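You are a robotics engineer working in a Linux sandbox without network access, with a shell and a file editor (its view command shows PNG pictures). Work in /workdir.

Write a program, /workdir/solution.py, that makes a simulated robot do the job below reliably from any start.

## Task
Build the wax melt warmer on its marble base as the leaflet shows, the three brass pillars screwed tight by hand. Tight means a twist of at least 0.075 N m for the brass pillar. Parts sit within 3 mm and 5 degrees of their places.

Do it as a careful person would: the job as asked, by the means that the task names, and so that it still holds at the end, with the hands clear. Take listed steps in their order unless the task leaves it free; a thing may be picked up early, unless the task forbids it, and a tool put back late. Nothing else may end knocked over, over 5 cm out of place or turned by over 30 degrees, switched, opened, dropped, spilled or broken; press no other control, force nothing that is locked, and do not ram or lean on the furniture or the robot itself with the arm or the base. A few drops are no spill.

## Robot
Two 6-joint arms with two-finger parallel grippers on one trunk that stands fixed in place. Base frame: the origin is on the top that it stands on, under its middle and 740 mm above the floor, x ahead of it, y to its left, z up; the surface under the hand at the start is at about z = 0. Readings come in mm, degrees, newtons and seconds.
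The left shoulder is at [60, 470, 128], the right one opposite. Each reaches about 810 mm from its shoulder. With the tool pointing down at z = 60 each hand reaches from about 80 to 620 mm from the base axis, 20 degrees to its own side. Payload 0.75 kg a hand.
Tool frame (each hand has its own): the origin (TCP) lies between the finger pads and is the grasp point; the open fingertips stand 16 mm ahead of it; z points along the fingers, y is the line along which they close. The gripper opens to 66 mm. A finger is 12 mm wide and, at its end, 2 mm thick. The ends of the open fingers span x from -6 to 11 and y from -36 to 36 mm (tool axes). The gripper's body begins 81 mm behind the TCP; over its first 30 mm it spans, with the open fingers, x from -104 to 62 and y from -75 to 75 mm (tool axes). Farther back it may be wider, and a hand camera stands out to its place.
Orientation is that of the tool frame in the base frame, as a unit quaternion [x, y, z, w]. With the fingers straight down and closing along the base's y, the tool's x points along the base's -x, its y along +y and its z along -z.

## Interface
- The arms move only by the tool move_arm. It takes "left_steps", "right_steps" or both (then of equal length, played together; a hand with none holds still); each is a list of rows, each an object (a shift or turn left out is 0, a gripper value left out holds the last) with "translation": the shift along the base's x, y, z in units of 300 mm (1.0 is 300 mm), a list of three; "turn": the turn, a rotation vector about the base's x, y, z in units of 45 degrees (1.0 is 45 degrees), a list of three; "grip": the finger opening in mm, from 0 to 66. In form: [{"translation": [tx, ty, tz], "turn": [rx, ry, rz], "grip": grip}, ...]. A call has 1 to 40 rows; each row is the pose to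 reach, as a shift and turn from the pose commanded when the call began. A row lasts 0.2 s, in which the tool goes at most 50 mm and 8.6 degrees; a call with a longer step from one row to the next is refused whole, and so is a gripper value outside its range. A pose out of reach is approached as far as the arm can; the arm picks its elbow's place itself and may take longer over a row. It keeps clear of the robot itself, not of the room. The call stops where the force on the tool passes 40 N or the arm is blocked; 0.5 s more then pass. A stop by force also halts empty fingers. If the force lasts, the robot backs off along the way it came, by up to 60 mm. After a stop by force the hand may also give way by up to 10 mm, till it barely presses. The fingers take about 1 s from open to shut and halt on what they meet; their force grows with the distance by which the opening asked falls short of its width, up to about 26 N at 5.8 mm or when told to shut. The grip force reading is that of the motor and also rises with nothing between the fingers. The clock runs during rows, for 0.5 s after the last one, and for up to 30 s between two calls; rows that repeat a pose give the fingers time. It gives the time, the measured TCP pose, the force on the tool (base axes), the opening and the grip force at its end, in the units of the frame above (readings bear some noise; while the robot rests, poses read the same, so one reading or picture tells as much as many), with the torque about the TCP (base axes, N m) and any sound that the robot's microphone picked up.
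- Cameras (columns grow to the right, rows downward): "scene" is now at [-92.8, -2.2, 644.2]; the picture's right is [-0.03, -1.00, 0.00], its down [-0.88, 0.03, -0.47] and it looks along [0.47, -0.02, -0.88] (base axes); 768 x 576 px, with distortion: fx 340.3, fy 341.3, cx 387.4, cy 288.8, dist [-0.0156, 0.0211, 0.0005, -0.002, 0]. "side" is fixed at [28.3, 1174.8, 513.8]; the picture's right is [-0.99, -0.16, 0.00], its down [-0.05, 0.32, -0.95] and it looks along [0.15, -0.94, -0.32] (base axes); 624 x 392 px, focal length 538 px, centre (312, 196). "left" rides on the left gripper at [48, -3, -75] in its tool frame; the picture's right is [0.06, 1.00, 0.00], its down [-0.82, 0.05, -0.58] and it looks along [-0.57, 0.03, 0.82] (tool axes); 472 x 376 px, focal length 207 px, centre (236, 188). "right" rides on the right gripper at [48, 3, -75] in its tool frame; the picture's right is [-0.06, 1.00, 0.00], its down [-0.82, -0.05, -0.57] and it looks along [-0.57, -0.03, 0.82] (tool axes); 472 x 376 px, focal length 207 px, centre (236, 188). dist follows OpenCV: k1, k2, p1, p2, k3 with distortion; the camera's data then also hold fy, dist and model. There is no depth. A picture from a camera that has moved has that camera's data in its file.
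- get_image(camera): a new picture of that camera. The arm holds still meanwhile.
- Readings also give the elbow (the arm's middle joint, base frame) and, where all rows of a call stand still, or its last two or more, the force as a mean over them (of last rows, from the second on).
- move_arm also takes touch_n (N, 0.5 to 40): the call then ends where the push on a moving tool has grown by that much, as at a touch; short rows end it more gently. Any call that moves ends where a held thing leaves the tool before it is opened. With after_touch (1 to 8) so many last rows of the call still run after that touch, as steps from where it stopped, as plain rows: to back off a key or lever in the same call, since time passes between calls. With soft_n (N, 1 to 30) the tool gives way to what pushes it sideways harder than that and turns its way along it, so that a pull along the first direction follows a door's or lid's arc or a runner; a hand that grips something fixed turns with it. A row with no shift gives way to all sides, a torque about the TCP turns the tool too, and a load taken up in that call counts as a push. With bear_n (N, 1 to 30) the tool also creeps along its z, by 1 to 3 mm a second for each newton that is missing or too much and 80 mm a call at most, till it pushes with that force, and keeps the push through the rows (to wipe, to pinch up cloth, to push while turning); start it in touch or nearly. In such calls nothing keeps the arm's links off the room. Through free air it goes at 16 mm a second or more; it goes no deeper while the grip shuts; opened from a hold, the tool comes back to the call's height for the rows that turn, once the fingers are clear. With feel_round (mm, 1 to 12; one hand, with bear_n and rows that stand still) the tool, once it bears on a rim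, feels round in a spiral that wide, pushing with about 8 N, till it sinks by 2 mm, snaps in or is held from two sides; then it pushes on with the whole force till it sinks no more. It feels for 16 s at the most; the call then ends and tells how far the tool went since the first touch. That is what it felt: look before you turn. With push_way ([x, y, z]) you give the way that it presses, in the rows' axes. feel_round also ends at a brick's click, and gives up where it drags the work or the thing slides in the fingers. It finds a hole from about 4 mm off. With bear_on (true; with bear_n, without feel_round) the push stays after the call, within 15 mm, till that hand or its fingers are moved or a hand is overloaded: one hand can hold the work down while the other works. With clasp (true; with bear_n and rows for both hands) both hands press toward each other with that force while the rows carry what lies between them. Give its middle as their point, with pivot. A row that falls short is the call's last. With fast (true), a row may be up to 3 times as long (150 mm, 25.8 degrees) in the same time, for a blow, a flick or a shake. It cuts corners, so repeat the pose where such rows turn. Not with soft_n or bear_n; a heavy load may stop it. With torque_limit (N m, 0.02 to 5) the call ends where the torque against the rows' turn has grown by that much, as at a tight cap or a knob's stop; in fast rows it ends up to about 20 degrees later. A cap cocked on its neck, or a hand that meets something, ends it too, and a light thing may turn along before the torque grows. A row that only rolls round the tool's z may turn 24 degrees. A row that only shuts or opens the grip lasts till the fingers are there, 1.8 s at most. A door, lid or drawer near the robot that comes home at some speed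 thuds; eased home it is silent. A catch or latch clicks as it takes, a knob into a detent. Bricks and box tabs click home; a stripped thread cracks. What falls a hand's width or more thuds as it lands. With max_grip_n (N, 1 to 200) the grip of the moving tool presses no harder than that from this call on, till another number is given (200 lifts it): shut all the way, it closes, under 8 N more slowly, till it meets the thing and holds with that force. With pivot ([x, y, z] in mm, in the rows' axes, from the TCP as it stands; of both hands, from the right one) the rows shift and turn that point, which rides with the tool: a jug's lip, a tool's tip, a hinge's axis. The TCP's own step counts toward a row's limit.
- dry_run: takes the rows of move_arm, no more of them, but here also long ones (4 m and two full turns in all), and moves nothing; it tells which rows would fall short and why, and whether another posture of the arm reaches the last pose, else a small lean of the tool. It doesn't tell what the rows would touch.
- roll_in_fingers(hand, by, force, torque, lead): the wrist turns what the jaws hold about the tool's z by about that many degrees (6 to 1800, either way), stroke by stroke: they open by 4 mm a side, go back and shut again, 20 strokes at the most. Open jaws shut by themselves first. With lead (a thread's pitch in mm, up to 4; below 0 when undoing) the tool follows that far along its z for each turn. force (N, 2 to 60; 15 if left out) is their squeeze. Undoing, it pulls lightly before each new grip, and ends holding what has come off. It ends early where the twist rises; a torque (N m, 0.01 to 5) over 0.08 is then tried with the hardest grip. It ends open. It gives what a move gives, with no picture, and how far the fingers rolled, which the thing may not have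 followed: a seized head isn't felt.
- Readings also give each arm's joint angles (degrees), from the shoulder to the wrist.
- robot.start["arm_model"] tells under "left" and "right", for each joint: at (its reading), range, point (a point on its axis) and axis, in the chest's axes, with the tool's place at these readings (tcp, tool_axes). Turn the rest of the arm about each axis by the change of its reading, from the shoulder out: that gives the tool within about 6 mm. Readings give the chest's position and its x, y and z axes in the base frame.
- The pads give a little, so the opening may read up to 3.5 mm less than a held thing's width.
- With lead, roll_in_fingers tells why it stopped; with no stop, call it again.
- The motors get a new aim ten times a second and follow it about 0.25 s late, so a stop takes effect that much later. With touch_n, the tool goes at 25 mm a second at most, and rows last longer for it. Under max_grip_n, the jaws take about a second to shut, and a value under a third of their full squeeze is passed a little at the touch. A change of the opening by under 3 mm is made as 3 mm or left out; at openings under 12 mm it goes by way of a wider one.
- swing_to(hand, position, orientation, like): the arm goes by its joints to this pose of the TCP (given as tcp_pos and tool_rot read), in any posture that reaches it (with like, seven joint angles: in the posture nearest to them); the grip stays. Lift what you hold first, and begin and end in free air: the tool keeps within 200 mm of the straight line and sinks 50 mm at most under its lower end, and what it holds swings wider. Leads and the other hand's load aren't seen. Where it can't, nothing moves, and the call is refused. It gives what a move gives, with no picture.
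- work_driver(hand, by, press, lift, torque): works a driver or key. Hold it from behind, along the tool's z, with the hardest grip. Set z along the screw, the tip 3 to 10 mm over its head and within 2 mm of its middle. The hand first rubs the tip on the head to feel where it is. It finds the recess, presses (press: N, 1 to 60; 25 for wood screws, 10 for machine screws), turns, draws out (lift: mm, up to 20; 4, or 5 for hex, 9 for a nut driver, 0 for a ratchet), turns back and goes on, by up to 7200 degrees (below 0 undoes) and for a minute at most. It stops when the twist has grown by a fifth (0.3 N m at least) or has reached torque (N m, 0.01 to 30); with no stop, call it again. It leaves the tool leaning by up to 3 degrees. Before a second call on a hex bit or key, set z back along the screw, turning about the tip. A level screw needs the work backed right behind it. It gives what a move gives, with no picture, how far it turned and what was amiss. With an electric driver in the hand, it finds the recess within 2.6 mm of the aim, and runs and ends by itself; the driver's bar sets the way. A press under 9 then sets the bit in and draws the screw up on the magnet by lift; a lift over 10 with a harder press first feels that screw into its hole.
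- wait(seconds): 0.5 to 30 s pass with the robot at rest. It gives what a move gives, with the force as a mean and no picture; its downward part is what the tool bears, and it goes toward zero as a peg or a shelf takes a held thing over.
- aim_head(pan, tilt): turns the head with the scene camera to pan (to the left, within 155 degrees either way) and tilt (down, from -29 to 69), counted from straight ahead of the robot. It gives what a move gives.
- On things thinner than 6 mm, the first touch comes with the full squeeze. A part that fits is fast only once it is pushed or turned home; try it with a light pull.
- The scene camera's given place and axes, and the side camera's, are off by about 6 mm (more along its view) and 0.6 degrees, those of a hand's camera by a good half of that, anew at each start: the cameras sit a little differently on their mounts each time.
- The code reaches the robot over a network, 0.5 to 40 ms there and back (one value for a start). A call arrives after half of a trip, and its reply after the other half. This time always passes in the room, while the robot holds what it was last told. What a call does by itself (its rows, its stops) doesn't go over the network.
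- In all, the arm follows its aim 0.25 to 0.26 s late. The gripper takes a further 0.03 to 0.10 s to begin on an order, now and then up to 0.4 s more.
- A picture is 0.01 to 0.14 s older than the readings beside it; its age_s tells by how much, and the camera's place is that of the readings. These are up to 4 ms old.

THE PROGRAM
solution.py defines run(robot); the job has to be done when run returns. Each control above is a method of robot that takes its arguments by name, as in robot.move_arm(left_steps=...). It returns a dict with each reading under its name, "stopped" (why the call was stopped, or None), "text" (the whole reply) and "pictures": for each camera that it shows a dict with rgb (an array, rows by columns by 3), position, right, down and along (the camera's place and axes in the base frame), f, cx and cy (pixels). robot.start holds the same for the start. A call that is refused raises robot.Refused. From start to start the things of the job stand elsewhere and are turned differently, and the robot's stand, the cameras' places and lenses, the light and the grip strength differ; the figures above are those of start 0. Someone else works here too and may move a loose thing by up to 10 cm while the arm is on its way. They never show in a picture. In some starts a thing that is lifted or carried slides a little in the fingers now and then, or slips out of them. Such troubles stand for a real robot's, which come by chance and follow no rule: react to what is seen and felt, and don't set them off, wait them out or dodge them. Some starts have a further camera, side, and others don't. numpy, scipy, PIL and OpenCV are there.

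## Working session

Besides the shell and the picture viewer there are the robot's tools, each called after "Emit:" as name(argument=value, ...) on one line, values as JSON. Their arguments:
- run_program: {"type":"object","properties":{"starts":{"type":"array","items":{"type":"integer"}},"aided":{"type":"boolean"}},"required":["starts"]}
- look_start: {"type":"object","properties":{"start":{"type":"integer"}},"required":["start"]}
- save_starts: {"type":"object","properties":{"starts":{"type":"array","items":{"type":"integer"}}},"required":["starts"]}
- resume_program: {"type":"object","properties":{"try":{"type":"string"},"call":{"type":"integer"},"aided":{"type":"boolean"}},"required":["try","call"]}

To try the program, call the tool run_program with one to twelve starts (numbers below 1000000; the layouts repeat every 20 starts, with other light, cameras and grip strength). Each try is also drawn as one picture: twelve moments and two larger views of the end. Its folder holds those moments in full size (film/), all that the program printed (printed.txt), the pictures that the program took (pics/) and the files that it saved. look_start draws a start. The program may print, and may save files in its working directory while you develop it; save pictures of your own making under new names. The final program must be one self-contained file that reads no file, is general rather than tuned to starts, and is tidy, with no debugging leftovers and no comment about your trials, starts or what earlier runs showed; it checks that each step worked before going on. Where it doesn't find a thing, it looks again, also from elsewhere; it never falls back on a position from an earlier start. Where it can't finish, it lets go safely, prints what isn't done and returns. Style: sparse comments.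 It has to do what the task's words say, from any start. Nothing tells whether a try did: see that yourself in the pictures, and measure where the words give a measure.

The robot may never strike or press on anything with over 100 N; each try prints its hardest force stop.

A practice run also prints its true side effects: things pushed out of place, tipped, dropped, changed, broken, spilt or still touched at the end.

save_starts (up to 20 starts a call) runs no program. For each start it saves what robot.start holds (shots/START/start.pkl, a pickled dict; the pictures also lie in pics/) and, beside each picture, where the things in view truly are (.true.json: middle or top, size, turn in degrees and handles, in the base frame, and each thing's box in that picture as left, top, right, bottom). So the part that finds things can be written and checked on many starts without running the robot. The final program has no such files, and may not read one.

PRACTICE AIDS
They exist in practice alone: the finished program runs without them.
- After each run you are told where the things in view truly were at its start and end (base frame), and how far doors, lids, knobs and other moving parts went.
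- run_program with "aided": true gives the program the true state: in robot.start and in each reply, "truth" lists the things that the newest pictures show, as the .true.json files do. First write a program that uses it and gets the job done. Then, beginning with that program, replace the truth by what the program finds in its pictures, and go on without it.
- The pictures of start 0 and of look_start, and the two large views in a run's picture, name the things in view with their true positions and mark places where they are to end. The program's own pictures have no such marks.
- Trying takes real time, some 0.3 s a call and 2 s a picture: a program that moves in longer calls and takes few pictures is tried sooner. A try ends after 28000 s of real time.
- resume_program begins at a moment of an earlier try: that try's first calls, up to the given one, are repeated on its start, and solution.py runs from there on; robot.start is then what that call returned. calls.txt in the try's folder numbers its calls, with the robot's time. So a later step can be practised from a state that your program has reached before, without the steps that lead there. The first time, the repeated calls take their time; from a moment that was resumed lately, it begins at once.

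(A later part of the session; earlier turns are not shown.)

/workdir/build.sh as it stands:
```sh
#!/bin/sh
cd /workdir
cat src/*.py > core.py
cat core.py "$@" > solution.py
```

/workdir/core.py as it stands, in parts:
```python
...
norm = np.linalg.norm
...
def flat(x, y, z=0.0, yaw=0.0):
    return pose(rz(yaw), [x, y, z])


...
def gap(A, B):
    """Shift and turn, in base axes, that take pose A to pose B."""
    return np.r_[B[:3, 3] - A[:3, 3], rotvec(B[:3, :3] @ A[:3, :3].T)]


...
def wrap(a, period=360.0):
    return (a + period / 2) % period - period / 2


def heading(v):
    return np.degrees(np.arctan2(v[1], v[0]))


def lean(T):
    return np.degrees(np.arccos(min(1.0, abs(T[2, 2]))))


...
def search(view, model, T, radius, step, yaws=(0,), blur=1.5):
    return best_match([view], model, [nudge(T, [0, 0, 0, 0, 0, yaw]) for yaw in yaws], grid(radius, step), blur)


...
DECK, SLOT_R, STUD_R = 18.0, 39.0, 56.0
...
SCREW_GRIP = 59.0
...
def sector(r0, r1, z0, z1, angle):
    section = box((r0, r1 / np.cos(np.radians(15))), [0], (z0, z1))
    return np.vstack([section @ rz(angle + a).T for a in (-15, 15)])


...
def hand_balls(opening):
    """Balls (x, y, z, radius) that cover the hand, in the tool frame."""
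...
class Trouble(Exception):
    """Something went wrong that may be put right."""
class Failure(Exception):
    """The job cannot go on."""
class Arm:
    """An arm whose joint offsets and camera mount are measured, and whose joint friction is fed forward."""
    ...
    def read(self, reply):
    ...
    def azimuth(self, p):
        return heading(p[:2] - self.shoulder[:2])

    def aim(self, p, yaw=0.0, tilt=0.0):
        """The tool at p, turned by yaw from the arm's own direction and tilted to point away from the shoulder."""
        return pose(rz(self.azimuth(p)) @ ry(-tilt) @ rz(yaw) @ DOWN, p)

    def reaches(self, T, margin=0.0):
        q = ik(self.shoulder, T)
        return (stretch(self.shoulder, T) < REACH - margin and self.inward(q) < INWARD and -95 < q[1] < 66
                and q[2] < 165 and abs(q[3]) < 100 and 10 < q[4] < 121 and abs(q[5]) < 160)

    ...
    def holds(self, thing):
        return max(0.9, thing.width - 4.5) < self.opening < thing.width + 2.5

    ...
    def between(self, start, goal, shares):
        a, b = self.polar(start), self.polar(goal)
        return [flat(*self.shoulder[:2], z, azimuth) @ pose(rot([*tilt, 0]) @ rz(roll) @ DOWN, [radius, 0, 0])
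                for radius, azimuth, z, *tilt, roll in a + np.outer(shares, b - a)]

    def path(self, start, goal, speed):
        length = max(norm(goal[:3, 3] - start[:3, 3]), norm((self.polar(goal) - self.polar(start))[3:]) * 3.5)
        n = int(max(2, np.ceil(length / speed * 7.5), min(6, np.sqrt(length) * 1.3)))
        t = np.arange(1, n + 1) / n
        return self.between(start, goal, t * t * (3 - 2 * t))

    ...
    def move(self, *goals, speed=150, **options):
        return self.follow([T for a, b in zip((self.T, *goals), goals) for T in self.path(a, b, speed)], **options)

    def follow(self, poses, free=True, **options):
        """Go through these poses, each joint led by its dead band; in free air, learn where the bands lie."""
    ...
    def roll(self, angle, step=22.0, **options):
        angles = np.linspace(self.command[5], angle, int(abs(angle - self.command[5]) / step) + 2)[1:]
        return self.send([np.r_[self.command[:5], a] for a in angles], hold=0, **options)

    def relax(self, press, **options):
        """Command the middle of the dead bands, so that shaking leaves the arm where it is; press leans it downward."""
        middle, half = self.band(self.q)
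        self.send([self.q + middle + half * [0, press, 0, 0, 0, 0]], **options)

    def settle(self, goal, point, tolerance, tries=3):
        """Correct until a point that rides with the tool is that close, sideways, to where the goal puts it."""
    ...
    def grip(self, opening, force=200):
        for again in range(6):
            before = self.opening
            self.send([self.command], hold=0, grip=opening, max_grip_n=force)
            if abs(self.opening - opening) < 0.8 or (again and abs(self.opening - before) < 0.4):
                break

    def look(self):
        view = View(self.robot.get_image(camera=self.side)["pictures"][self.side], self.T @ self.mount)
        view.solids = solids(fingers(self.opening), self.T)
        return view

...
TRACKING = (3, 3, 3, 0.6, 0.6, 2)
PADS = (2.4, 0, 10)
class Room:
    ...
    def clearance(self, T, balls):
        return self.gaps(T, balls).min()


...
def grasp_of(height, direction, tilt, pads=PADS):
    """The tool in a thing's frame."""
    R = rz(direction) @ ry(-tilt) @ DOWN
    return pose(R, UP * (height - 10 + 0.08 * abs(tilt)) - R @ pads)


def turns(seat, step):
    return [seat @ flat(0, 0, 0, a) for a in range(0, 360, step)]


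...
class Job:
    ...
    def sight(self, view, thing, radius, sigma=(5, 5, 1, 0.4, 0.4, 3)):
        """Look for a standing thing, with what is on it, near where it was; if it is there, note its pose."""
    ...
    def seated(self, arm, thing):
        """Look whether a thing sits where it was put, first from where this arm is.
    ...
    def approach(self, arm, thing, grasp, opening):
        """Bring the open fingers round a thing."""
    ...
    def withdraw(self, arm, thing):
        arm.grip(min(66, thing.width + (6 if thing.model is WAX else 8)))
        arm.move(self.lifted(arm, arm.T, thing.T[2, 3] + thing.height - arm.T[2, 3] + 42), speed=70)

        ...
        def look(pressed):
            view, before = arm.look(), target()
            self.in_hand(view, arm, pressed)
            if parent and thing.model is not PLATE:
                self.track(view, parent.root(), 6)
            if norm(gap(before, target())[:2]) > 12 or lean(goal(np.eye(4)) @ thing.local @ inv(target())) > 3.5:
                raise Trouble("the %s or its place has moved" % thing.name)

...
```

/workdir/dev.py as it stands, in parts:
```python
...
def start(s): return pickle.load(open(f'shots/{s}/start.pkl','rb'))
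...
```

```bash
cd /workdir && sed -n 330,841p src/f_job.py
```

```text
        goal = arm.aim(arm.shoulder + [230, arm.sign * 20, 130])
        if arm.parked:
            return
        if not self.scenery:
            arm.anchor()
            arm.move(goal, speed=200)
        else:
            self.cross(arm, goal)
        arm.parked = True

    def recover(self):
        """Note what has left the fingers, and get clear after a stop."""
        for arm in self.arms:
            for thing in arm.children:
                if not arm.holds(thing):
                    thing.put(level(thing.T))
                    thing.lost = thing.fell = True
            with suppress(Trouble):
                if arm.shut and not arm.children:
                    arm.grip(min(66, arm.opening + 10))
                if arm.adrift:
                    arm.stops.append(arm.T)
                    arm.move(self.lifted(arm, arm.T, 40), speed=60, free=False)

    def persist(self, action, tries):
        stops = sum(len(arm.stops) for arm in self.arms)
        for _ in range(tries):
            try:
                for thing in self.all:
                    if thing.lost:
                        self.find(thing)
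                return action()
            except (Trouble, self.robot.Refused) as trouble:
                why = str(trouble)
                self.recover()
            if sum(len(arm.stops) for arm in self.arms) > stops + 3:
                break
        raise Failure(why)

    # -- Choosing an arm and a grasp --

    def effort(self, arm, thing, T, lift, room, balls):
        """What speaks against this tool pose with a straight lift from it; infinite if it cannot be."""
        if not (arm.reaches(T) and arm.reaches(raised(T, lift))):
            return np.inf
        gaps = np.min([room.gaps(raised(T, dz), balls) for dz in (0, 20, 40)], 0)
        if gaps.min() < (6 if thing.model is PANE else 1):
            return np.inf
        roll, far = abs(ik(arm.shoulder, T)[5]), max(0, stretch(arm.shoulder, raised(T, lift)) - 540)
        stops = sum(norm(gap(S, T)[:2]) < 30 and norm(gap(S, T)[3:]) < 20 for S in arm.stops)
        tight = (np.maximum(0, 16 - gaps) ** 2).sum()
        return 0.2 * tight + 0.05 * roll + 0.15 * far + 0.01 * max(0, far - 20) ** 2 + 25 * stops

    def grasps(self, thing):
        """Each way (effort, arm, grasp) to take a thing."""
        if thing.parent in self.arms:
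            yield 0, thing.parent, inv(thing.local)
            return
        room, balls = self.room([thing, thing.parent]), hand_balls(open_width(thing))
        for tilt in (8, 14, 20) if thing.model is PANE else (0, 8, -8, 15, -15, 22, 30, 38):
            for arm in self.arms:
                for direction in (0, 180) if thing.period == 180 else np.arange(0, 360, 15) - heading(thing.T[:, 0]):
                    grasp = grasp_of(thing.grip, direction, tilt)
                    T = thing.upright() @ grasp
                    awkward = max(tilt, -2 * tilt)
                    if thing.model is PLATE:
                        awkward += max(0, 20 - abs(wrap(direction - 60, 120)))  # no pin hole would be in sight
                    yield awkward + self.effort(arm, thing, T, 22 if thing.parent else 10, room, balls), arm, grasp

    def plan(self, thing, parent, seats):
        """The best (effort, arm, grasp, seat) to take a thing to one of these seats on its parent, or on the table."""
        room, balls = self.room([thing, parent]), hand_balls(min(66, thing.width + 6))
        best, known = (np.inf, None, None, None), {}
        for taking, arm, grasp in self.grasps(thing):
            for seat in seats if taking < best[0] else ():
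                T = (parent.T @ seat if parent else seat) @ grasp
                key = (arm, *T.round(1).flat)
                if key not in known:
                    known[key] = self.effort(arm, thing, T, 16, room, balls)
                if taking + known[key] < best[0]:
                    best = (taking + known[key], arm, grasp, seat)
        return best

    # -- Taking and setting down --

    def approach(self, arm, thing, grasp, opening):
        """Bring the open fingers round a thing."""
        planned, clear = thing.T, thing.height - apply(grasp, UP * 16)[2] + 8

        def goal(dz):
            return self.lifted(arm, thing.upright() @ grasp, dz)

        for radius in (45, 12, 12):
            self.travel(arm, goal(clear + 18), grip=opening)
            before = thing.T
            self.track(arm.look(), thing.root(), radius, (5, 5, 1, 0.4, 0.4, 3))
            moved = gap(planned, thing.T)
            if norm(moved[:3]) > 15 or abs(moved[5]) > 8:
                raise Trouble("the %s has moved" % thing.name)
            if norm(gap(before, thing.T)[:2]) < 4:
                break
        if opening < thing.width + 12:
            arm.move(goal(clear), speed=70)
            arm.settle(goal(clear), apply(goal(clear), UP * 16), 1.0)
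        arm.move(goal(10), goal(0), speed=70)
        arm.settle(goal(0), apply(goal(0), UP * 8), 1.0, 4)

    def withdraw(self, arm, thing):
        arm.grip(min(66, thing.width + (6 if thing.model is WAX else 8)))
        arm.move(self.lifted(arm, arm.T, thing.T[2, 3] + thing.height - arm.T[2, 3] + 42), speed=70)

    def pick(self, arm, thing, grasp):
        self.approach(arm, thing, grasp, open_width(thing))
        arm.grip(0, thing.force)
        thing.likely, thing.misses, thing.grasp = [(thing.parent, thing.local)], 0, grasp
        if not arm.holds(thing):
            arm.grip(open_width(thing))
            arm.move(self.lifted(arm, arm.T, 40), speed=70)
            thing.lost = True
            raise Trouble("the fingers missed the %s" % thing.name)
        aside = apply(inv(arm.T) @ thing.T, UP * thing.grip)[1]
        thing.put(nudge(thing.T, np.r_[-arm.T[:3, 1] * aside, 0, 0, 0]), arm)
        if thing.model is PILLAR:
            thing.crown = arm.look().relief(apply(thing.T, CROWN))
        arm.move(raised(arm.T, 22), speed=50, free=False)
        if not arm.holds(thing):
            raise Trouble("the %s has left the fingers" % thing.name)
        if thing.model is PANE and norm(gap(thing.local, inv(grasp))[3:]) > 5:
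            self.square(arm, thing)

    def square(self, arm, pane):
        """Press a held pane's edge on the bare table, so that it lies in the fingers as it should."""
        pane.put(arm.T @ inv(pane.grasp), arm)
        spot = self.plan(pane, None, self.free_spots(pane))[3]
        if spot is not None:
            self.travel(arm, raised(spot, 25) @ pane.grasp)
            arm.move(raised(spot, -12) @ pane.grasp, speed=25, free=False)
            pane.put(level(pane.T), arm)
            arm.move(raised(arm.T, 25), speed=50, free=False)

    def entry(self, thing, depth, again=0):
        """The point that enters first, the thing's pose at the mouth of its seat, and its way in.

        A pane feels for its slot with one corner, and with the other one after a miss."""
        if thing.model is not PANE:
            return np.zeros(3), flat(0, 0, depth), []
        side = np.sign(thing.local[0, 0]) * (-1) ** again
        mouth = raised(pitched(5 * side, 4), depth)
        feel = ((0, 0, -3), (0, 2, -3), (0, -2, -3), (0, 0, -5), (5.5, 0, -5))
        way = [flat(x * side, y, z) @ mouth for x, y, z in feel]
        return np.array([side * 33.7, 0, 0]), mouth, way + [flat(side, 0, depth - 7)]

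    def place(self, arm, thing, parent, seat, depth):
        """Lower the held thing into its seat, which is that deep; lift and aim anew while it stays on the rim."""
        def target():
            return parent.T @ seat if parent else seat

        def goal(T):
            return arm.eased(target() @ T @ inv(thing.local), apply(target() @ T, tip))

        def look(pressed):
            view, before = arm.look(), target()
            self.in_hand(view, arm, pressed)
            if parent and thing.model is not PLATE:
                self.track(view, parent.root(), 6)
            if norm(gap(before, target())[:2]) > 12 or lean(goal(np.eye(4)) @ thing.local @ inv(target())) > 3.5:
                raise Trouble("the %s or its place has moved" % thing.name)

        def off():
            return (inv(target()) @ thing.T)[:3, 3]

        thing.likely, thing.misses = [(parent, seat)] + thing.likely[-1:], thing.misses + 1
        tip, mouth, way = self.entry(thing, depth)
        self.travel(arm, goal(raised(mouth, 22)))
        look(thing.misses > 1 and thing.model is not PANE)
        asides = [(0, 0)] * 3
        if thing.model is not PANE or thing.misses > 2:
            asides += [(0, 1.5), (0, -1.5), (1.5, 0), (-1.5, 0)]
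        for again, aside in enumerate(asides):
            tip, mouth, way = self.entry(thing, depth, again)
            arm.move(goal(raised(mouth, 8)), speed=50)
            look(again)
            over = flat(*aside, 3) @ mouth
            arm.move(goal(over), speed=50)
            arm.settle(goal(over), apply(target() @ over, tip), 0.7)
            for dz, left in presses(thing, depth):
                arm.move(*(goal(flat(*aside) @ T) for T in way * (dz == -3) + [flat(0, 0, dz)]), speed=25, free=False)
                down = off()[2] < left and norm(off()[:2]) < 4
                if down or off()[2] > depth - 1 > 1:
                    break
            if down and thing.model in (WAX, PILLAR):
                look(False)
                beside, above = (1.3, 4.5) if thing.model is WAX else (3, 3.5)
                down = norm(off()[:2]) < beside and off()[2] < above
            if down and arm.holds(thing):
                return thing.put(target(), parent)
        raise Trouble("the %s does not go in" % thing.name)

    def bring(self, things, parent, seats, depth, tries=14, direct=False):
        """Take one of these things to one of these seats. A pillar on its stud stays in the fingers."""
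        def attempt():
            for thing in things:
                if thing.parent is parent and any(np.allclose(thing.local, seat) for seat in seats):
                    return thing
                if thing.model is PANE and thing.parent in self.arms and thing.misses:
                    self.square(thing.parent, thing)
            _, arm, grasp, seat, thing = min((self.plan(t, parent, seats) + (t,) for t in things), key=score_of)
            stuck = thing.parent is arm and thing.misses > (0 if thing.model is PLATE else 2)
            if not direct and (arm is None or stuck):
                things[:] = [self.relay(things, parent, seats)]
                raise Trouble("the %s needs another grasp" % thing.name)
            if arm is None:
                raise Trouble("the %s is out of reach" % thing.name)
            if thing.parent is not arm:
                if thing.model is PLATE and parent:
                    self.travel(arm, self.lifted(arm, parent.T @ seat @ grasp, 35))
                    self.track(arm.look(), parent, 12)
                self.pick(arm, thing, grasp)
            things[:] = [thing]
            self.place(arm, thing, parent, seat, depth)
            if thing.model is not PILLAR or parent is not self.base:
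                self.withdraw(arm, thing)
                if not self.seated(arm, thing):
                    raise Trouble("the %s does not sit right" % thing.name)
            return thing

        return self.persist(attempt, tries)

    def stations(self, thing):
        """Where a thing can be put down between two grasps, as (parent, seats, depth)."""
        block, stand = self.things["block"], self.things["stand"]
        if thing.model is PILLAR:
            return [(block, turns(seat, 15), HOLE_DEPTH) for seat in vacant(block, HOLES)]
        if thing.model is PANE:
            racks = (self.base, CHANNELS, CHANNEL_DEPTH), (stand, SLOTS, SLOT_DEPTH)
            return [(rack, turns(seat, 180), depth) for rack, seats, depth in racks for seat in vacant(rack, seats)]
        return [(None, turns(spot, 30), 2) for spot in self.free_spots(thing, 360)]

    def free_spots(self, thing, step=30):
        """Poses on the emptiest parts of the table, turned in these steps."""
        spots = [flat(x, y) for x in range(160, 450, 40) for y in range(-200, 210, 40)]
        room, ball = self.room([thing]), np.array([[0, 0, 10, thing.size]])
        spots.sort(key=lambda T: 0.1 * abs(T[1, 3]) - min(60, room.clearance(T, ball)))
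        return [T for spot in spots[:6] for T in turns(spot, step)]

    def relay(self, things, parent, seats):
        """Put one of these things down where a hand can take it on to one of these seats."""
        best = (np.inf, None, None)
        for thing in things:
            home = thing.T, thing.parent
            for station in self.stations(thing):
                there, _, _, seat = self.plan(thing, *station[:2])
                if seat is not None:
                    thing.put(station[0].T @ seat if station[0] else seat, station[0])
                    onward = self.plan(thing, parent, seats)[0] + 50 * (station[0] is not self.base)
                    best = min(best, (there + onward, thing, station), key=score_of)
                    thing.put(*home)
        if best[1] is None:
            raise Failure("the %s is out of reach" % things[0].name)
        return self.bring([best[1]], *best[2], tries=8, direct=True)

    # -- Picking up what has fallen --

    def suspects(self, thing):
        """Lines of sight, as (eye, point on the table), on which a fallen thing may lie."""
        for n, view in enumerate(self.overviews(thing.T[:3, 3])):
            eye, view.solids = view.T[:3, 3], view.solids + self.known()
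            if n == 0:
                yield from ((eye, spot) for spot in arrivals(view, self.before, thing.size))
            score, T = find_on_table(view, thing)
            if score > 0.12:
                yield eye, eye + (apply(T, UP * 15) - eye) * eye[2] / (eye[2] - 15)

    def examine(self, thing):
        """Find a fallen thing, on the table or on other things, by looking from three sides."""
        room, best = self.room(), (0.0, None)
        for eye, foot in self.suspects(thing):
            points = np.array([p for z in range(8, 180, 6) for p in [foot + (eye - foot) * z / eye[2]]
                               if z < 27 or 0 < room.gaps(np.eye(4), as_balls([p]))[2:].min() < 25])
            for _ in range(2):
                aim, views = points.mean(0), []
                arm, distance = self.nearest(aim), 35 + thing.size + np.ptp(points[:, 2]) / 3
                for yaw in (115, 0, -115):
                    self.travel(arm, self.viewpoint(arm, aim, yaw, 65, distance), grip=66)
                    views.append(arm.look())
                score, T = locate(views, thing, points, room)
                best, points = max(best, (score, T), key=score_of), apply(T, [UP * thing.height / 2])
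                if norm(points[0] - aim) < 20 or score > 0.3:
                    break
            if best[0] > 0.22:
                break
        if best[0] < 0.19:
            raise Failure("the %s is not to be found" % thing.name)
        thing.put(best[1])

    def righting(self, thing):
        """The best (effort, arm, tool where it takes, tool where it sets down) to turn a thing toward upright."""
        room, balls = self.room([thing]), hand_balls(open_width(thing)) - [0, 0, 0, 4]
        axis, held, tilts = thing.T[:3, 2], thing.parent, (0, 15, -15, 30, -30, 40, -40, 50)
        point = apply(thing.T, UP * (thing.grip - 10 if axis[2] > 0.7 or thing.model is PLATE else thing.height / 2))
        directions = range(0, 360, 15) if abs(axis[2]) > 0.94 else heading(axis) + np.array([0, 15, -15, 180, 195, 165])
        grips = [flat(*point) @ grasp_of(10, direction, tilt) for direction in directions for tilt in tilts]
        spots, best = self.free_spots(thing), (np.inf, None, None, None)
        for arm in [held] if held else self.arms:
            def rated(poses):
                return [(self.effort(arm, thing, T, 22, room, balls) + 0.2 * lean(T), T) for T in poses]

            takes = [(0, arm.T)] if held else rated(grips)
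            puts = [min(rated(spot @ grasp_of(30, 0, tilt) for spot in spots), key=score_of) for tilt in tilts]
            for (a, P), (b, Q) in itertools.product(takes, puts):
                T = Q @ inv(P) @ thing.T
                askew = np.degrees(np.arccos(np.clip(T[2, 2], -1, 1))) + 100 * abs(P[:3, 1] @ axis)
                if a + b + 2 * askew < best[0]:
                    best = (a + b + 2 * askew, arm, P, raised(Q, -apply(T, thing.hull())[:, 2].min()))
        return best

    def set_down(self, arm, thing):
        """Put a held thing on a free part of the table, as nearly upright as the arm can."""
        put = self.righting(thing)[3]
        if put is None:
            raise Failure("there is no room to put down the %s" % thing.name)
        self.travel(arm, raised(put, 22))
        arm.move(raised(put, -3), speed=30, free=False)
        arm.grip(min(66, thing.width + 8))
        thing.put(level(thing.T))
        arm.move(self.lifted(arm, arm.T, 55), speed=60)

    def rescue(self, thing):
        """Stand a fallen thing on the table, with a quarter turn at a time if it has tumbled."""
        for _ in range(6):
            if thing.parent in self.arms:
                self.set_down(thing.parent, thing)
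            thing.put(thing.T)
            self.examine(thing)
            if thing.T[2, 2] > 0.96 and thing.T[2, 3] < 5:
                thing.lost, thing.likely = False, []
                return thing.put(level(thing.T))
            _, arm, take, _ = self.righting(thing)
            if arm is None or (thing.model is PLATE and thing.T[2, 2] < 0.1):
                break
            self.travel(arm, self.lifted(arm, take, 45), grip=open_width(thing))
            seen = best_match([arm.look()], thing.body, [thing.T], grid(6, 1), 1.5)[1]
            take = seen @ inv(thing.T) @ take
            arm.move(raised(take, 10), take, speed=60)
            arm.settle(take, apply(take, PADS), 1.0)
            arm.grip(0, thing.force)
            if arm.holds(thing):
                thing.put(seen, arm)
            else:
                arm.grip(open_width(thing))
            arm.move(self.lifted(arm, arm.T, 35), speed=50, free=False)
        raise Failure("the fallen %s cannot be stood up" % thing.name)

    # -- Screwing --

    def stroke(self, pillar, arm, tilt):
        """The longest clockwise run of directions in which this arm can hold the pillar."""
        room, balls = self.room([pillar, self.base]), hand_balls(24)
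        foot, best, span = flat(*pillar.T[:3, 3]), [], []
        for direction in arm.azimuth(foot[:3, 3]) + np.arange(150, -151, -5):
            T = foot @ grasp_of(SCREW_GRIP, direction, tilt)
            span = span + [direction] if arm.reaches(T, 1) and room.clearance(T, balls) > 6 else []
            best = max(best, span, key=len)
        return best

    def screw(self, pillar):
        """Run a pillar down in strokes until it seats, twist it as hard as the fingers can, and test the twist."""
        def grasp(direction):
            return grasp_of(SCREW_GRIP, direction, tilt, PADS if tilt else (1.5, 0, 10))

        def hold(direction):
            return flat(*pillar.T[:3, 3]) @ grasp(direction)

        def merit(span, arm, tilt):
            return len(span) * (0.3 if tilt else 1) - 0.2 * tilt + 3 * (arm is holder)

        holder = next((arm for arm in self.arms if arm.shut), None)
        options = [(self.stroke(pillar, arm, tilt), arm, tilt) for arm in self.arms for tilt in (0, 10, 18, 26, 34)]
        span, arm, tilt = max(options, key=lambda option: merit(*option))
        if len(span) < 8:
            raise Failure("a pillar is out of reach for screwing")
        if arm is not holder:
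            if holder:
                self.withdraw(holder, pillar)
            self.approach(arm, pillar, flat(0, 0, 0, -heading(pillar.T[:, 0])) @ grasp(span[0]), 30)
        stage, test, early = 0, 0.09, 0
        for _ in range(45):
            sweep, step, limit = ((300, 15, 0.05), (30, 5, 0.14), (30, 5, test))[stage]
            now = span[0] + wrap(heading(-arm.T[:, 0]) - span[0] + 150) - 150
            first = min(span[0], max(now, span[-1] + sweep))
            last = max(span[-1], first - sweep)
            arm.grip(24)
            if not tilt and lean(arm.T) < 2:
                arm.roll(arm.command[5] + now - first)
            else:
                arm.move(hold(first), speed=110)
            self.sight(arm.look(), self.base, 4, TRACKING)
            miss = gap(arm.T, hold(first))
            if norm(miss[:2]) > 1.2 or abs(miss[2]) > 5 or norm(miss[3:5]) > 1.2:
                arm.move(hold(first), speed=60)
                arm.settle(hold(first), hold(first)[:3, 3], 0.9)
            arm.relax(0.4, grip=0, max_grip_n=200)
            if arm.opening > pillar.width:
                arm.grip(0)
            if not arm.holds(pillar):
                pillar.lost = True
                raise Trouble("the fingers missed the pillar")
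            begun = heading(-arm.T[:, 0])
            if tilt:
                poses = [hold(d) for d in np.linspace(first, last, int((first - last) / min(step, 7)) + 2)[1:]]
                felt = not arm.follow(poses, free=False, torque_limit=limit)
            else:
                felt = not arm.roll(arm.command[5] + first - last, step, torque_limit=limit)
            pillar.turned += wrap(begun - heading(-arm.T[:, 0]) - 150) + 150
            pillar.local = flat(*pillar.local[:2, 3], DECK + max(0, 3 - pillar.turned / 360))
            if stage == 2 and felt:
                self.withdraw(arm, pillar)
                if not self.seated(arm, pillar):
                    raise Trouble("a pillar does not sit right")
                return
            if stage == 2:
                stage, test = 0, max(0.078, test - 0.006)
            elif stage == 0 and felt and pillar.turned < 900 and early < 4:
                early += 1
            elif felt or stage == 1:
                stage += 1
        raise Trouble("a pillar does not get tight")

    # -- The steps --

    def prepare(self):
        """Find the things, and tune the hands' cameras and the head's on the base."""
        self.head_shift = np.zeros(3)
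        self.survey()
        if self.base.lost:
            self.find(self.base)
        self.calibrate()
        base = self.base.T
        self.survey()
        shift = gap(self.base.T, base)[:3]
        if self.base.lost or norm(shift) > 45:
            raise Trouble("the base has moved")
        for thing in self.things.values():
            thing.put(base if thing is self.base else flat(*shift) @ thing.T)
        self.head_shift, self.scenery = shift, [(piece, flat(*shift) @ T) for piece, T in self.scenery]

    def stack(self, name, below, z, depth):
        thing, self.before = self.things[name], self.head_view()
        self.bring([thing], self.things[below], turns(flat(0, 0, z), thing.period or 15), depth)

    def fill(self, model, seats, step, depth):
        """Bring a loose thing of this kind to the vacant seat on the base that is hardest to reach."""
        loose = [thing for thing in self.all if thing.model is model and thing.parent is not self.base]
        choices = [turns(seat, step) for seat in vacant(self.base, seats)]
        hardest = max(choices, key=lambda choice: min(self.plan(thing, self.base, choice)[0] for thing in loose))
        return self.bring(loose, self.base, hardest, depth)

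    def add_pillar(self):
        pillar = self.fill(PILLAR, STUDS, 15, STUD_DEPTH)
        seat = pillar.local

        def attempt():
            if pillar.parent is not self.base:
                self.bring([pillar], self.base, turns(seat, 15), STUD_DEPTH)
            self.screw(pillar)

        self.persist(attempt, 5)

    def add_pane(self):
        self.fill(PANE, CHANNELS, 180, CHANNEL_DEPTH)

    def steps(self):
        return ([("finding the parts", lambda: self.persist(self.prepare, 4)),
                 ("the teal holder in the brass ring", lambda: self.stack("holder", "base", DECK, 5.5)),
                 ("the night light in the holder", lambda: self.stack("light", "holder", 19, 7))]
                + [("pillar %d screwed tight" % n, self.add_pillar) for n in (1, 2, 3)]
                + [("pane %d in its channel" % n, self.add_pane) for n in (1, 2, 3)]
                + [("the top plate on the pins", lambda: self.stack("plate", "base", DECK + 95, 10)),
                   ("the dish on the collar", lambda: self.stack("dish", "plate", 11, 6)),
                   ("the wax melt in the dish", lambda: self.stack("wax", "dish", 11, 2))])

    def finish(self):
        """Put down whatever is still held, and take the hands away."""
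        def safely(action, *args):
            for thing in self.all:
                thing.lost = False
            with suppress(Failure):
                self.persist(lambda: action(*args), 2)

        def let_go(arm, station):
            if arm.children and station:
                self.bring(arm.children[:], *station, tries=1, direct=True)
            elif arm.children:
                self.set_down(arm, arm.children[0])

        safely(self.recover)
        for arm in self.arms:
            for station in self.stations(arm.children[0]) + [None] if arm.children else ():
                safely(let_go, arm, station)
            safely(self.park, arm)


def run(robot):
    job = Job(robot)
    steps = job.steps()
    try:
        while steps:
            steps[0][1]()
            steps.pop(0)
    except Exception as reason:
        print("Stopped: %s. Not done: %s." % (reason, "; ".join(name for name, _ in steps)))
    job.finish()
```

```bash
cd /workdir && cat > lint.py <<'E'
import ast,sys,builtins,symtable,re
src=open('core.py').read()
tree=ast.parse(src)
top=set()
for n in tree.body:
    if isinstance(n,(ast.FunctionDef,ast.ClassDef)): top.add(n.name)
    elif isinstance(n,ast.Assign):
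        for t in n.targets:
            for x in ast.walk(t):
                if isinstance(x,ast.Name): top.add(x.id)
    elif isinstance(n,(ast.Import,ast.ImportFrom)):
        for a in n.names: top.add((a.asname or a.name).split('.')[0])
def walk(t):
    for s in t.get_symbols():
        if s.is_global() and s.is_referenced() and s.get_name() not in top and not hasattr(builtins,s.get_name()):
            print('undefined',s.get_name(),'in',t.get_name())
        if t.get_type()=='function' or str(t.get_type()).endswith('FUNCTION'):
            if s.is_local() and not s.is_referenced() and s.get_name()!='_' and not s.get_name().startswith('.'):
                used=False
                def sub(c):
                    return any(x.get_name()==s.get_name() and x.is_free() for x in c.get_symbols()) or any(sub(d) for d in c.get_children())
                if not any(sub(c) for c in t.get_children()): print('unused local',s.get_name(),'in',t.get_name())
    for c in t.get_children(): walk(c)
walk(symtable.symtable(src,'core','exec'))
for n in top:
    if len(re.findall(r'\b'+n+r'\b',src))<2: print('unused top',n)
meths=[m.name for c in tree.body if isinstance(c,ast.ClassDef) for m in c.body if isinstance(m,ast.FunctionDef)]
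for m in meths:
    if not m.startswith('__') and not re.search(r'\.'+m+r'\b',src): print('unused method',m)
attrs={x.attr for x in ast.walk(tree) if isinstance(x,ast.Attribute) and isinstance(x.ctx,ast.Store)}
loads={x.attr for x in ast.walk(tree) if isinstance(x,ast.Attribute) and isinstance(x.ctx,ast.Load)}
print('stored never loaded',attrs-loads)
print('self loads never stored',{x.attr for x in ast.walk(tree) if isinstance(x,ast.Attribute) and isinstance(x.value,ast.Name) and x.value.id in('self','arm','thing','view','piece','pillar','pane','room')}-attrs-set(meths))
print('max line',max(map(len,src.splitlines())))
E
python3 lint.py; cat dbg.py; cat xdrop.py; cat t69.py
```

```text
undefined a in top
undefined z in top
undefined r in top
undefined x in top
undefined step in top
undefined d in top
undefined y in top
undefined slot in top
unused local T in jacobian
unused local at in lathe
unused local unit in lathe
unused local ys in box
unused local zs in box
unused local T in solids
unused local views in best_match
unused local model in best_match
unused local blur in best_match
unused local count in best_match
unused local T in best_match
unused local heights in grid
unused local T in search
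unused local i in genexpr
unused local z in genexpr
unused local angle in sector
unused local section in sector
unused local opening in fingers
unused local opening in hand_balls
unused local speed in move
unused local base in misses
unused local own in misses
unused local spot in find_tubes
unused local point in attitudes
unused local count in attitudes
unused local blur in refined
unused local spins in refined
unused local shifts in refined
unused local T in refined
unused local seat in turns
unused local parent in vacant
unused local skip in groups
unused local radius in sight
unused local self in balls
unused local self in lifted
unused local self in effort
unused local room in effort
unused local balls in effort
unused local self in entry
unused local step in free_spots
unused local eye in examine
unused local foot in examine
unused local point in righting
unused local spots in righting
unused local model in fill
unused local step in fill
stored never loaded set()
self loads never stored set()
max line 120


import pickle, sys
np.set_printoptions(suppress=True, linewidth=200, precision=1)
LOG = open('log.txt', 'w')
def log(*a): print(*a, file=LOG, flush=True)
def say(*a): log(*a); print(*a)
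FITS, _fit, _send, _look = [], fit, Arm.send, Arm.look
def fit(view, model, T, sigma, reaches=(6, 4, 3, 2, 2), frame=None):
    r = _fit(view, model, T, sigma, reaches, frame)
    who = sys._getframe(1)
    if who.f_code.co_name not in ('find_on_table', 'find_leaflet', 'find_mount'):
        th = who.f_locals.get('thing'); name = th.name if th else ''
        FITS.append(dict(who=who.f_code.co_name.replace('refit', 'in_hand'), by=sys._getframe(2).f_code.co_name, name=name, rgb=view.rgb, f=view.f, c=view.c, cam=view.T.copy(), solids=list(view.solids), model=model, T0=T, T=r[0], sigma=sigma, frame=frame, share=r[1], count=r[2]))
        log('      fit%d' % (len(FITS) - 1), FITS[-1]['by'], who.f_code.co_name, name, '%.2f %d' % r[1:], gap(T, r[0]) if frame is None else gap(inv(frame) @ T, inv(frame) @ r[0]))
    return r
def dump():
    import gzip
    class P(pickle.Pickler):
        def reducer_override(s, o):
            if isinstance(o, Piece): return dict, (dict(o.__dict__, pid=id(o)),)
            return NotImplemented
    with gzip.open('fits.pkl.gz', 'wb', 1) as f: P(f).dump(FITS)
    pickle.dump(MOVES, open('moves.pkl', 'wb'))
MOVES = []
def _logsend(self, commands, **o):
    c0, q0 = self.command.copy(), self.q.copy()
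    try: return _send(self, commands, **o)
    finally:
        MOVES.append(dict(side=self.side, c0=c0, q0=q0, commands=np.array(commands), q=self.q.copy(), offset=self.offset.copy(), o=o, held=len(self.children), t=self.reply['time'], who=sys._getframe(3).f_code.co_name, force=self.reply[self.side + '_ft_force'], torque=self.reply[self.side + '_wrist_torque'], opening=self.opening))
        snd = {k: v for k, v in self.reply.items() if 'sound' in k or 'heard' in k}
        if any(snd.values()): say('  SOUND', now(self), snd)
Arm.send = _logsend
class Count:
    def __init__(s, robot, n=0): s.robot, s.n, s.start, s.Refused, s.last = robot, n, robot.start, robot.Refused, robot.start
    def __getattr__(s, name):
        def call(**k):
            s.last = getattr(s.robot, name)(**k); s.n += 1
            return s.last
        return call
def checkpoint(J, tag):
    owners = J.all + J.arms
    st = dict(n=J.robot.n, things=[(owners.index(t.parent) if t.parent else None, t.local, t.lost) for t in J.all],
              arms=[{k: v for k, v in a.__dict__.items() if k not in ('robot', 'children')} for a in J.arms],
              job=dict(scenery=[(p.P, T) for p, T in J.scenery], head_shift=J.head_shift))
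    pickle.dump(st, open('ck_%s.pkl' % tag, 'wb')); log('CK', tag, J.robot.n)
def restore(robot, path):
    st = pickle.load(open(path, 'rb'))
    class Dummy:
        start = pickle.load(open('/workdir/shots/0/start.pkl', 'rb'))
    J = Job(Dummy); J.robot = Count(robot, st['n']); owners = J.all + J.arms
    for a, d in zip(J.arms, st['arms']): d.pop('width'); a.__dict__.update(d); a.robot = J.robot
    for t in J.all: t.children = []
    for t, (p, L, *lost) in zip(J.all, st['things']):
        t.parent, t.local, t.lost = None if p is None else owners[p], L, any(lost)
        if t.parent: t.parent.children.append(t)
    J.__dict__.update(st['job'])
    J.scenery = solids(LEAFLET, J.leaflet) if 'leaflet' in st['job'] else [(Piece(P), T) for P, T in J.scenery]
    return J
def trace(cls, name, post):
    f = getattr(cls, name)
    def g(self, *a, **k):
        r = f(self, *a, **k); post(self, r, *a, **k); return r
    setattr(cls, name, g)
def now(a): return 't%d c%d f%d' % (a.reply['time'], a.robot.n, len(FITS))
HOPS = []
trace(Job, 'pick', lambda J, r, arm, thing, grasp: log(' pick', now(arm), arm.side[0], thing.name, 'tilt %d' % round(lean(grasp)), 'open', arm.opening, gap(inv(grasp), thing.local)))
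trace(Job, 'place', lambda J, r, arm, thing, parent, seat, depth: log(' place', now(arm), thing.name))
_move = Arm.move
def _m(self, *g, **k):
    r = _move(self, *g, **k); fr = sys._getframe(1)
    if fr.f_code.co_name == 'place' and k.get('free') is False:
        L = fr.f_locals; log('   down', L['aside'], L['dz'], gap(np.eye(4), inv(L['target']()) @ L['thing'].T), self.reply[self.side+'_ft_force'])
        if L['dz'] == presses(L['thing'], L['depth'])[0][0]: HOPS.append(L['thing'].name.split()[-1][:3])
    return r
Arm.move = _m
_inh = Job.in_hand
def _i(self, view, arm, pressed):
    t = arm.children[0]; before = t.local
    _inh(self, view, arm, pressed); g = gap(before, t.local)
    if norm(g[:3]) > 3 or norm(g[3:]) > 2.5: say('  SLID', now(arm), arm.children[0].name, g)
Job.in_hand = _i
_cs = crown_shift
def crown_shift(view, pillar, across):
    r = _cs(view, pillar, across); log('      crown', r, '%.2f' % np.corrcoef(pillar.crown, view.relief(apply(pillar.T @ flat(0, 0, r), CROWN)))[0, 1]); return r
def _seated(J, r, arm, thing):
    f = FITS[-1]; log(' seated', r, thing.name, '%.2f' % f['share'], gap(f['T0'], f['T']))
trace(Job, 'seated', _seated)
def _twist(arm, r, *a, **k):
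    if 'torque_limit' in k: log('   twist', now(arm), arm.side[0], 'tilt %d' % lean(arm.T), k['torque_limit'], 'by %.0f' % (arm.q[5] - arm.q5), 'STOP' if not r else '', arm.opening)
    arm.q5 = arm.q[5]
trace(Arm, 'roll', _twist); trace(Arm, 'follow', _twist)
TURNS = []
trace(Job, 'screw', lambda J, r, pillar: (TURNS.append(round(pillar.turned)), log(' screwed', pillar.turned, J.base.T[:2, 3], '%.1f' % heading(J.base.T[:, 0]))))
trace(Job, 'find', lambda J, r, thing: say('  FOUND', thing.name, thing.T[:3, 3], thing.parent and thing.parent.name))
_rec = Job.recover
def _r(self):
    a = max(self.arms, key=lambda a: a.reply['time'])
    say('  TROUBLE', now(a), str(sys.exc_info()[1])[:110], a.opening, a.T[:3, 3]); log(a.reply['text']); _rec(self)
Job.recover = _r
RESUME = None
def run(robot):
    J = restore(robot, '/workdir/runs/%s/ck_%d.pkl' % RESUME) if RESUME else Job(Count(robot))
    try:
        for i, (name, step) in enumerate(J.steps()):
            if RESUME and i < RESUME[1]: continue
            if i: checkpoint(J, i)
            step()
            if not i: log([a.offset for a in J.arms], J.head_shift, [t.name for t in J.all if t.lost])
    except Failure as e: say('FAILURE', name, e)
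    finally:
        try: J.finish()
        finally: print(' '.join(HOPS), TURNS); dump()
trace(Job, 'square', lambda J, r, arm, pane: say('  SQUARED', now(arm), gap(inv(pane.grasp), pane.local), MOVES[-2]['force']))
_bm = best_match
def best_match(views, model, poses, shifts, blur, count=1):
    r = _bm(views, model, poses, shifts, blur, count)
    if model is PANE_FACE:
        v = views[0]
        FITS.append(dict(who='plumb', by='plumb', name='face', rgb=v.rgb, f=v.f, c=v.c, cam=v.T.copy(), solids=list(v.solids), model=model, T0=poses[len(poses) // 2], T=r[1], sigma=0, frame=None, share=r[0], count=0))
        HOPS.append('%.2f' % r[0])
    return r

import gzip
RNG, DROPPED, EXAMS = None, {}, []
DROPS = dict(holder=2, light=2, plate=1, dish=1, wax=2)
_mv = Arm.move
def _drop(self, *goals, **k):
    global RNG
    t = self.children[0] if self.children else None
    if t and t.body and sys._getframe(1).f_code.co_name == 'cross' and sys._getframe(3).f_code.co_name == 'place':
        key = [n for n, b in BODIES.items() if b is t.body][0]
        RNG = RNG or np.random.default_rng(int(abs(t.T[0, 3] * 1000)))
        if DROPPED.get(key, 0) < DROPS[key]:
            DROPPED[key] = DROPPED.get(key, 0) + 1
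            poses = [T for a, b in zip((self.T, *goals), goals) for T in self.path(a, b, k['speed'])]
            far = np.array([norm(gap(T, goals[-1])[:2]) for T in poses])
            i = int(np.argmax(far <= (RNG.uniform(15, 100) if RNG.random() < 0.5 else RNG.uniform(0.1, 1) * far[0]))); i = max(i, 2)
            self.follow(poses[:i + 1]); tilt = 0
            if RNG.random() < 0.5 and key != 'plate':
                tilt = RNG.uniform(30, 50); T = raised(self.T, 25) @ pose(ry(-tilt), [0, 0, 0])
                if self.reaches(T): _mv(self, T)
                else: tilt = 0
            log('DROP', key, t.T[:3, 3].round(), 'to go %d' % far[i], 'tilt %d' % tilt)
            self.grip(66); _mv(self, raised(self.T, 35)); self.grip(0)
            return _mv(self, *goals[-2:], **k)
    return _mv(self, *goals, **k)
Arm.move = _drop
_loc = locate
def locate(views, thing, points, room):
    r = _loc(views, thing, points, room); J = sys._getframe(1).f_locals['self']
    tr = [t for t in J.robot.last.get('truth') or [] if all(w in t['name'] for w in thing.name.split())]
    c = apply(r[1], UP * thing.height / 2)
    log('  EXAM', len(EXAMS), thing.name.split()[-1], '%.2f' % r[0], c.round(), 'tilt %d' % np.degrees(np.arccos(np.clip(r[1][2, 2], -1, 1))), [((np.array(t['centre']) + J.head_shift * 0 - c).round(), t['tilt']) for t in tr])
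    EXAMS.append(dict(name=thing.name, points=points, room=room.__dict__, truth=tr, T=r[1], score=r[0], views=[dict(rgb=v.rgb, f=v.f, c=v.c, cam=v.T.copy(), solids=[(dict(p.__dict__), T) for p, T in v.solids], model=[]) for v in views]))
    pickle.dump(EXAMS, gzip.open('exams.pkl.gz', 'wb', 1))
    return r
def _rt(J, r, thing):
    if r[1]: log('  RIGHT', '%d' % r[0], r[1].side[0], 'tilts %d %d' % (lean(r[2]), lean(r[3])))
trace(Job, 'righting', _rt)

_say = say
def say(*a):
    (_say if a[0] == 'FAILURE' or 'force' in str(a) else log)(*a)
from dev import *
from PIL import Image
for d in sorted(glob.glob('runs/029_*')+glob.glob('runs/030_*')):
    f=sorted(glob.glob(d+'/pics/*scene.json'))[2]; p=json.load(open(f)); p['rgb']=np.array(Image.open(f[:-4]+'png').convert('RGB'))
    J=Job(Fake(start(0))); v=View(p); J.head_view=lambda: v; J.survey(); out=[]
    for k in (0,1):
        for n,z in (('plate',113),('dish',124)):
            th=J.things[n]; e,a,g,s=J.plan(th,J.base,turns(flat(0,0,z),th.period or 15)); out.append('%s %3d %s'%(n,e,a.side[0]) if a else 'none')
        J.scenery=J.scenery[:1]
    print(int(d.split('start')[1])%20,out)
```

```bash
cd /workdir && cat src_v2/*.py > core_v2.py && python3 - <<'E'
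import numpy as np, pickle, core as A, core_v2 as B
print(np.abs(np.sort(A.sector(25.5,67,0,5,30),0)-np.sort(B.sector(25.5,67,0,5,30),0)).max() if A.sector(25.5,67,0,5,30).shape==B.sector(25.5,67,0,5,30).shape else 'shape')
class R: start=pickle.load(open('shots/0/start.pkl','rb'))
a,b=A.Arm(R,'left'),B.Arm(R,'left')
g=a.aim(np.array([300,100,50.]),40,20)
print(max(np.abs(x-y).max() for x,y in zip(a.between(a.T,g,np.linspace(0,1,7)),b.between(b.T,g,np.linspace(0,1,7)))))
E
diff <(cat src_v2/*.py) core.py | grep -c '^[<>]'; grep -n "def suspects" -A14 src_v2/f_job.py; timeout 300 python3 t69.py | head -8
```

```text
0.0
1.3877787807814457e-16
306
572:    def suspects(self, thing):
573-        """Lines of sight, as (eye, point on the table), on which a fallen thing may lie."""
574-        for n, view in enumerate(self.overviews(thing.T[:3, 3])):
575-            eye, view.solids = view.T[:3, 3], view.solids + sum(self.groups(), [])
576-            if n == 0:
577-                yield from ((eye, point) for strength, point in arrivals(view, self.before, thing.size) if strength > 0.1)
578-            score, T = find_on_table(view, thing)
579-            if score > 0.12:
580-                yield eye, T[:3, 3] + (T[:3, 3] - eye) * 15 / (eye[2] - 15) + UP * (15 + 225 / (eye[2] - 15))
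581-
582-    def examine(self, thing):
583-        """Find a fallen thing, on the table or on other things, by looking from three sides."""
584-        room, best = Room(self.groups()), (0.0, None)
585-        for eye, foot in self.suspects(thing):
586-            points = np.array([p for z in range(8, 180, 6) for p in [foot + (eye - foot) * z / eye[2]]
10 ['plate  23 r', 'dish  22 r', 'plate  23 r', 'dish  22 r']
11 ['plate  27 l', 'dish  26 r', 'plate  27 l', 'dish  26 r']
13 ['plate   4 r', 'dish   2 r', 'plate   4 r', 'dish   2 r']
14 ['plate   8 r', 'dish  19 r', 'plate   8 r', 'dish  19 r']
15 ['plate   2 r', 'dish   2 r', 'plate   2 r', 'dish   2 r']
16 ['plate  41 r', 'dish  38 r', 'plate  41 r', 'dish  38 r']
17 ['plate  22 r', 'dish  20 r', 'plate  22 r', 'dish  20 r']
19 ['plate  41 r', 'dish  35 r', 'plate  35 r', 'dish  34 r']
```

```bash
cd /workdir && cp -r src src_v3 && python3 - <<'E'
s=open('src/f_job.py').read()
i=s.index('    def stroke(self, pillar, arm, tilt):'); j=s.index('    # -- The steps --')
new='''    def span(self, pillar, arm, tilt):
        """The longest clockwise run of directions in which this arm can hold the pillar."""
        room, balls = self.room([pillar, self.base]), hand_balls(24)
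        foot, best, span = flat(*pillar.T[:3, 3]), [], []
        for direction in arm.azimuth(foot[:3, 3]) + np.arange(150, -151, -5):
            T = foot @ grasp_of(SCREW_GRIP, direction, tilt)
            span = span + [direction] if arm.reaches(T, 1) and room.clearance(T, balls) > 6 else []
            best = max(best, span, key=len)
        return best

    def stroke(self, pillar, span, arm, tilt, sweep, step, limit):
        """Take a new hold on a pillar and turn it clockwise, a step a row. True if the twist reached the limit."""
        def hold(direction):
            return flat(*pillar.T[:3, 3]) @ screw_grasp(direction, tilt)

        now = span[0] + wrap(heading(-arm.T[:, 0]) - span[0] + 150) - 150
        first = min(span[0], max(now, span[-1] + sweep))
        last = max(span[-1], first - sweep)
        arm.grip(24)
        if not tilt and lean(arm.T) < 2:
            arm.roll(arm.command[5] + now - first)
        else:
            arm.move(hold(first), speed=110)
        self.sight(arm.look(), self.base, 4, TRACKING)
        miss = gap(arm.T, hold(first))
        if norm(miss[:2]) > 1.2 or abs(miss[2]) > 5 or norm(miss[3:5]) > 1.2:
            arm.move(hold(first), speed=60)
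            arm.settle(hold(first), hold(first)[:3, 3], 0.9)
        arm.relax(0.4, grip=0, max_grip_n=200)
        if arm.opening > pillar.width:
            arm.grip(0)
        if not arm.holds(pillar):
            pillar.lost = True
            raise Trouble("the fingers missed the pillar")
        begun = heading(-arm.T[:, 0])
        if tilt:
            poses = [hold(d) for d in np.linspace(first, last, int((first - last) / min(step, 7)) + 2)[1:]]
            free = arm.follow(poses, free=False, torque_limit=limit)
        else:
            free = arm.roll(arm.command[5] + first - last, step, torque_limit=limit)
        pillar.turned += wrap(begun - heading(-arm.T[:, 0]) - 150) + 150
        pillar.local = flat(*pillar.local[:2, 3], DECK + max(0, 3 - pillar.turned / 360))
        return not free

    def screw(self, pillar):
        """Run a pillar down until it seats, twist it as hard as the fingers can, and test the twist."""
        def merit(span, arm, tilt):
            return len(span) * (0.3 if tilt else 1) - 0.2 * tilt + 3 * (arm is holder)

        def twist(sweep, step, limit):
            return self.stroke(pillar, span, arm, tilt, sweep, step, limit)

        holder = next((arm for arm in self.arms if arm.shut), None)
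        options = [(self.span(pillar, arm, tilt), arm, tilt) for arm in self.arms for tilt in (0, 10, 18, 26, 34)]
        span, arm, tilt = max(options, key=lambda option: merit(*option))
        if len(span) < 8:
            raise Failure("a pillar is out of reach for screwing")
        if arm is not holder:
            if holder:
                self.withdraw(holder, pillar)
            self.approach(arm, pillar, screw_grasp(span[0] - heading(pillar.T[:, 0]), tilt), 30)
        test, early = 0.09, 0
        for _ in range(36):
            if not twist(300, 15, 0.05):
                continue
            if pillar.turned < 900 and early < 4:  # too soon to be the seat
                early += 1
                continue
            twist(30, 5, 0.14)
            if twist(30, 5, test):
                self.withdraw(arm, pillar)
                if not self.seated(arm, pillar):
                    raise Trouble("a pillar does not sit right")
                return
            test = max(0.078, test - 0.006)
        raise Trouble("a pillar does not get tight")

'''
s=s[:i]+new+s[j:]
s=s.replace('''def turns(seat, step):''','''def screw_grasp(direction, tilt):
    return grasp_of(SCREW_GRIP, direction, tilt, PADS if tilt else (1.5, 0, 10))


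def turns(seat, step):''')
open('src/f_job.py','w').write(s)
E
./build.sh dbg.py xdrop.py && python3 lint.py | grep -v "unused local\|in top" ; python3 - <<'E'
import sys; sys.path.insert(0,'/workdir')
import core as c, numpy as np
print(np.abs(c.flat(0,0,0,-33)@c.screw_grasp(70,18)-c.screw_grasp(37,18)).max())
E
for r in runs/037_*; do grep -c twist $r/log.txt; done | xargs; grep -h "twist" runs/037_start55/log.txt | head -30
```

```text
stored never loaded set()
self loads never stored set()
max line 120
2.220446049250313e-16
18 18 18 25 18 18 18 18 18 18 18 18
   twist t221 c95 f65 r tilt 0 0.05 by 300  13.2
   twist t234 c104 f66 r tilt 0 0.05 by 300  13.0
   twist t247 c112 f67 r tilt 0 0.05 by 300  13.2
   twist t260 c121 f68 r tilt 0 0.05 by 181 STOP 13.4
   twist t271 c130 f69 r tilt 0 0.14 by 30  13.2
   twist t277 c136 f70 r tilt 0 0.09 by 3 STOP 13.2
   twist t329 c167 f85 r tilt 0 0.05 by 299  13.2
   twist t348 c179 f86 r tilt 0 0.05 by 299  13.2
   twist t363 c188 f87 r tilt 0 0.05 by 299  13.2
   twist t377 c197 f88 r tilt 0 0.05 by 180 STOP 13.4
   twist t383 c202 f89 r tilt 0 0.14 by 27  13.2
   twist t391 c210 f90 r tilt 0 0.09 by 3 STOP 13.2
   twist t436 c240 f105 r tilt 0 0.05 by 299  13.2
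   twist t451 c249 f106 r tilt 0 0.05 by 300  13.0
   twist t466 c257 f107 r tilt 0 0.05 by 299  13.2
   twist t476 c264 f108 r tilt 0 0.05 by 181 STOP 13.4
   twist t485 c271 f109 r tilt 0 0.14 by 29  13.2
   twist t491 c276 f110 r tilt 0 0.09 by 14 STOP 13.2
```

```bash
cd /workdir && sed -i 's/for _ in range(36):/for _ in range(40):/' src/f_job.py && ./build.sh dbg.py xdrop.py
```

```text
(no output)
```

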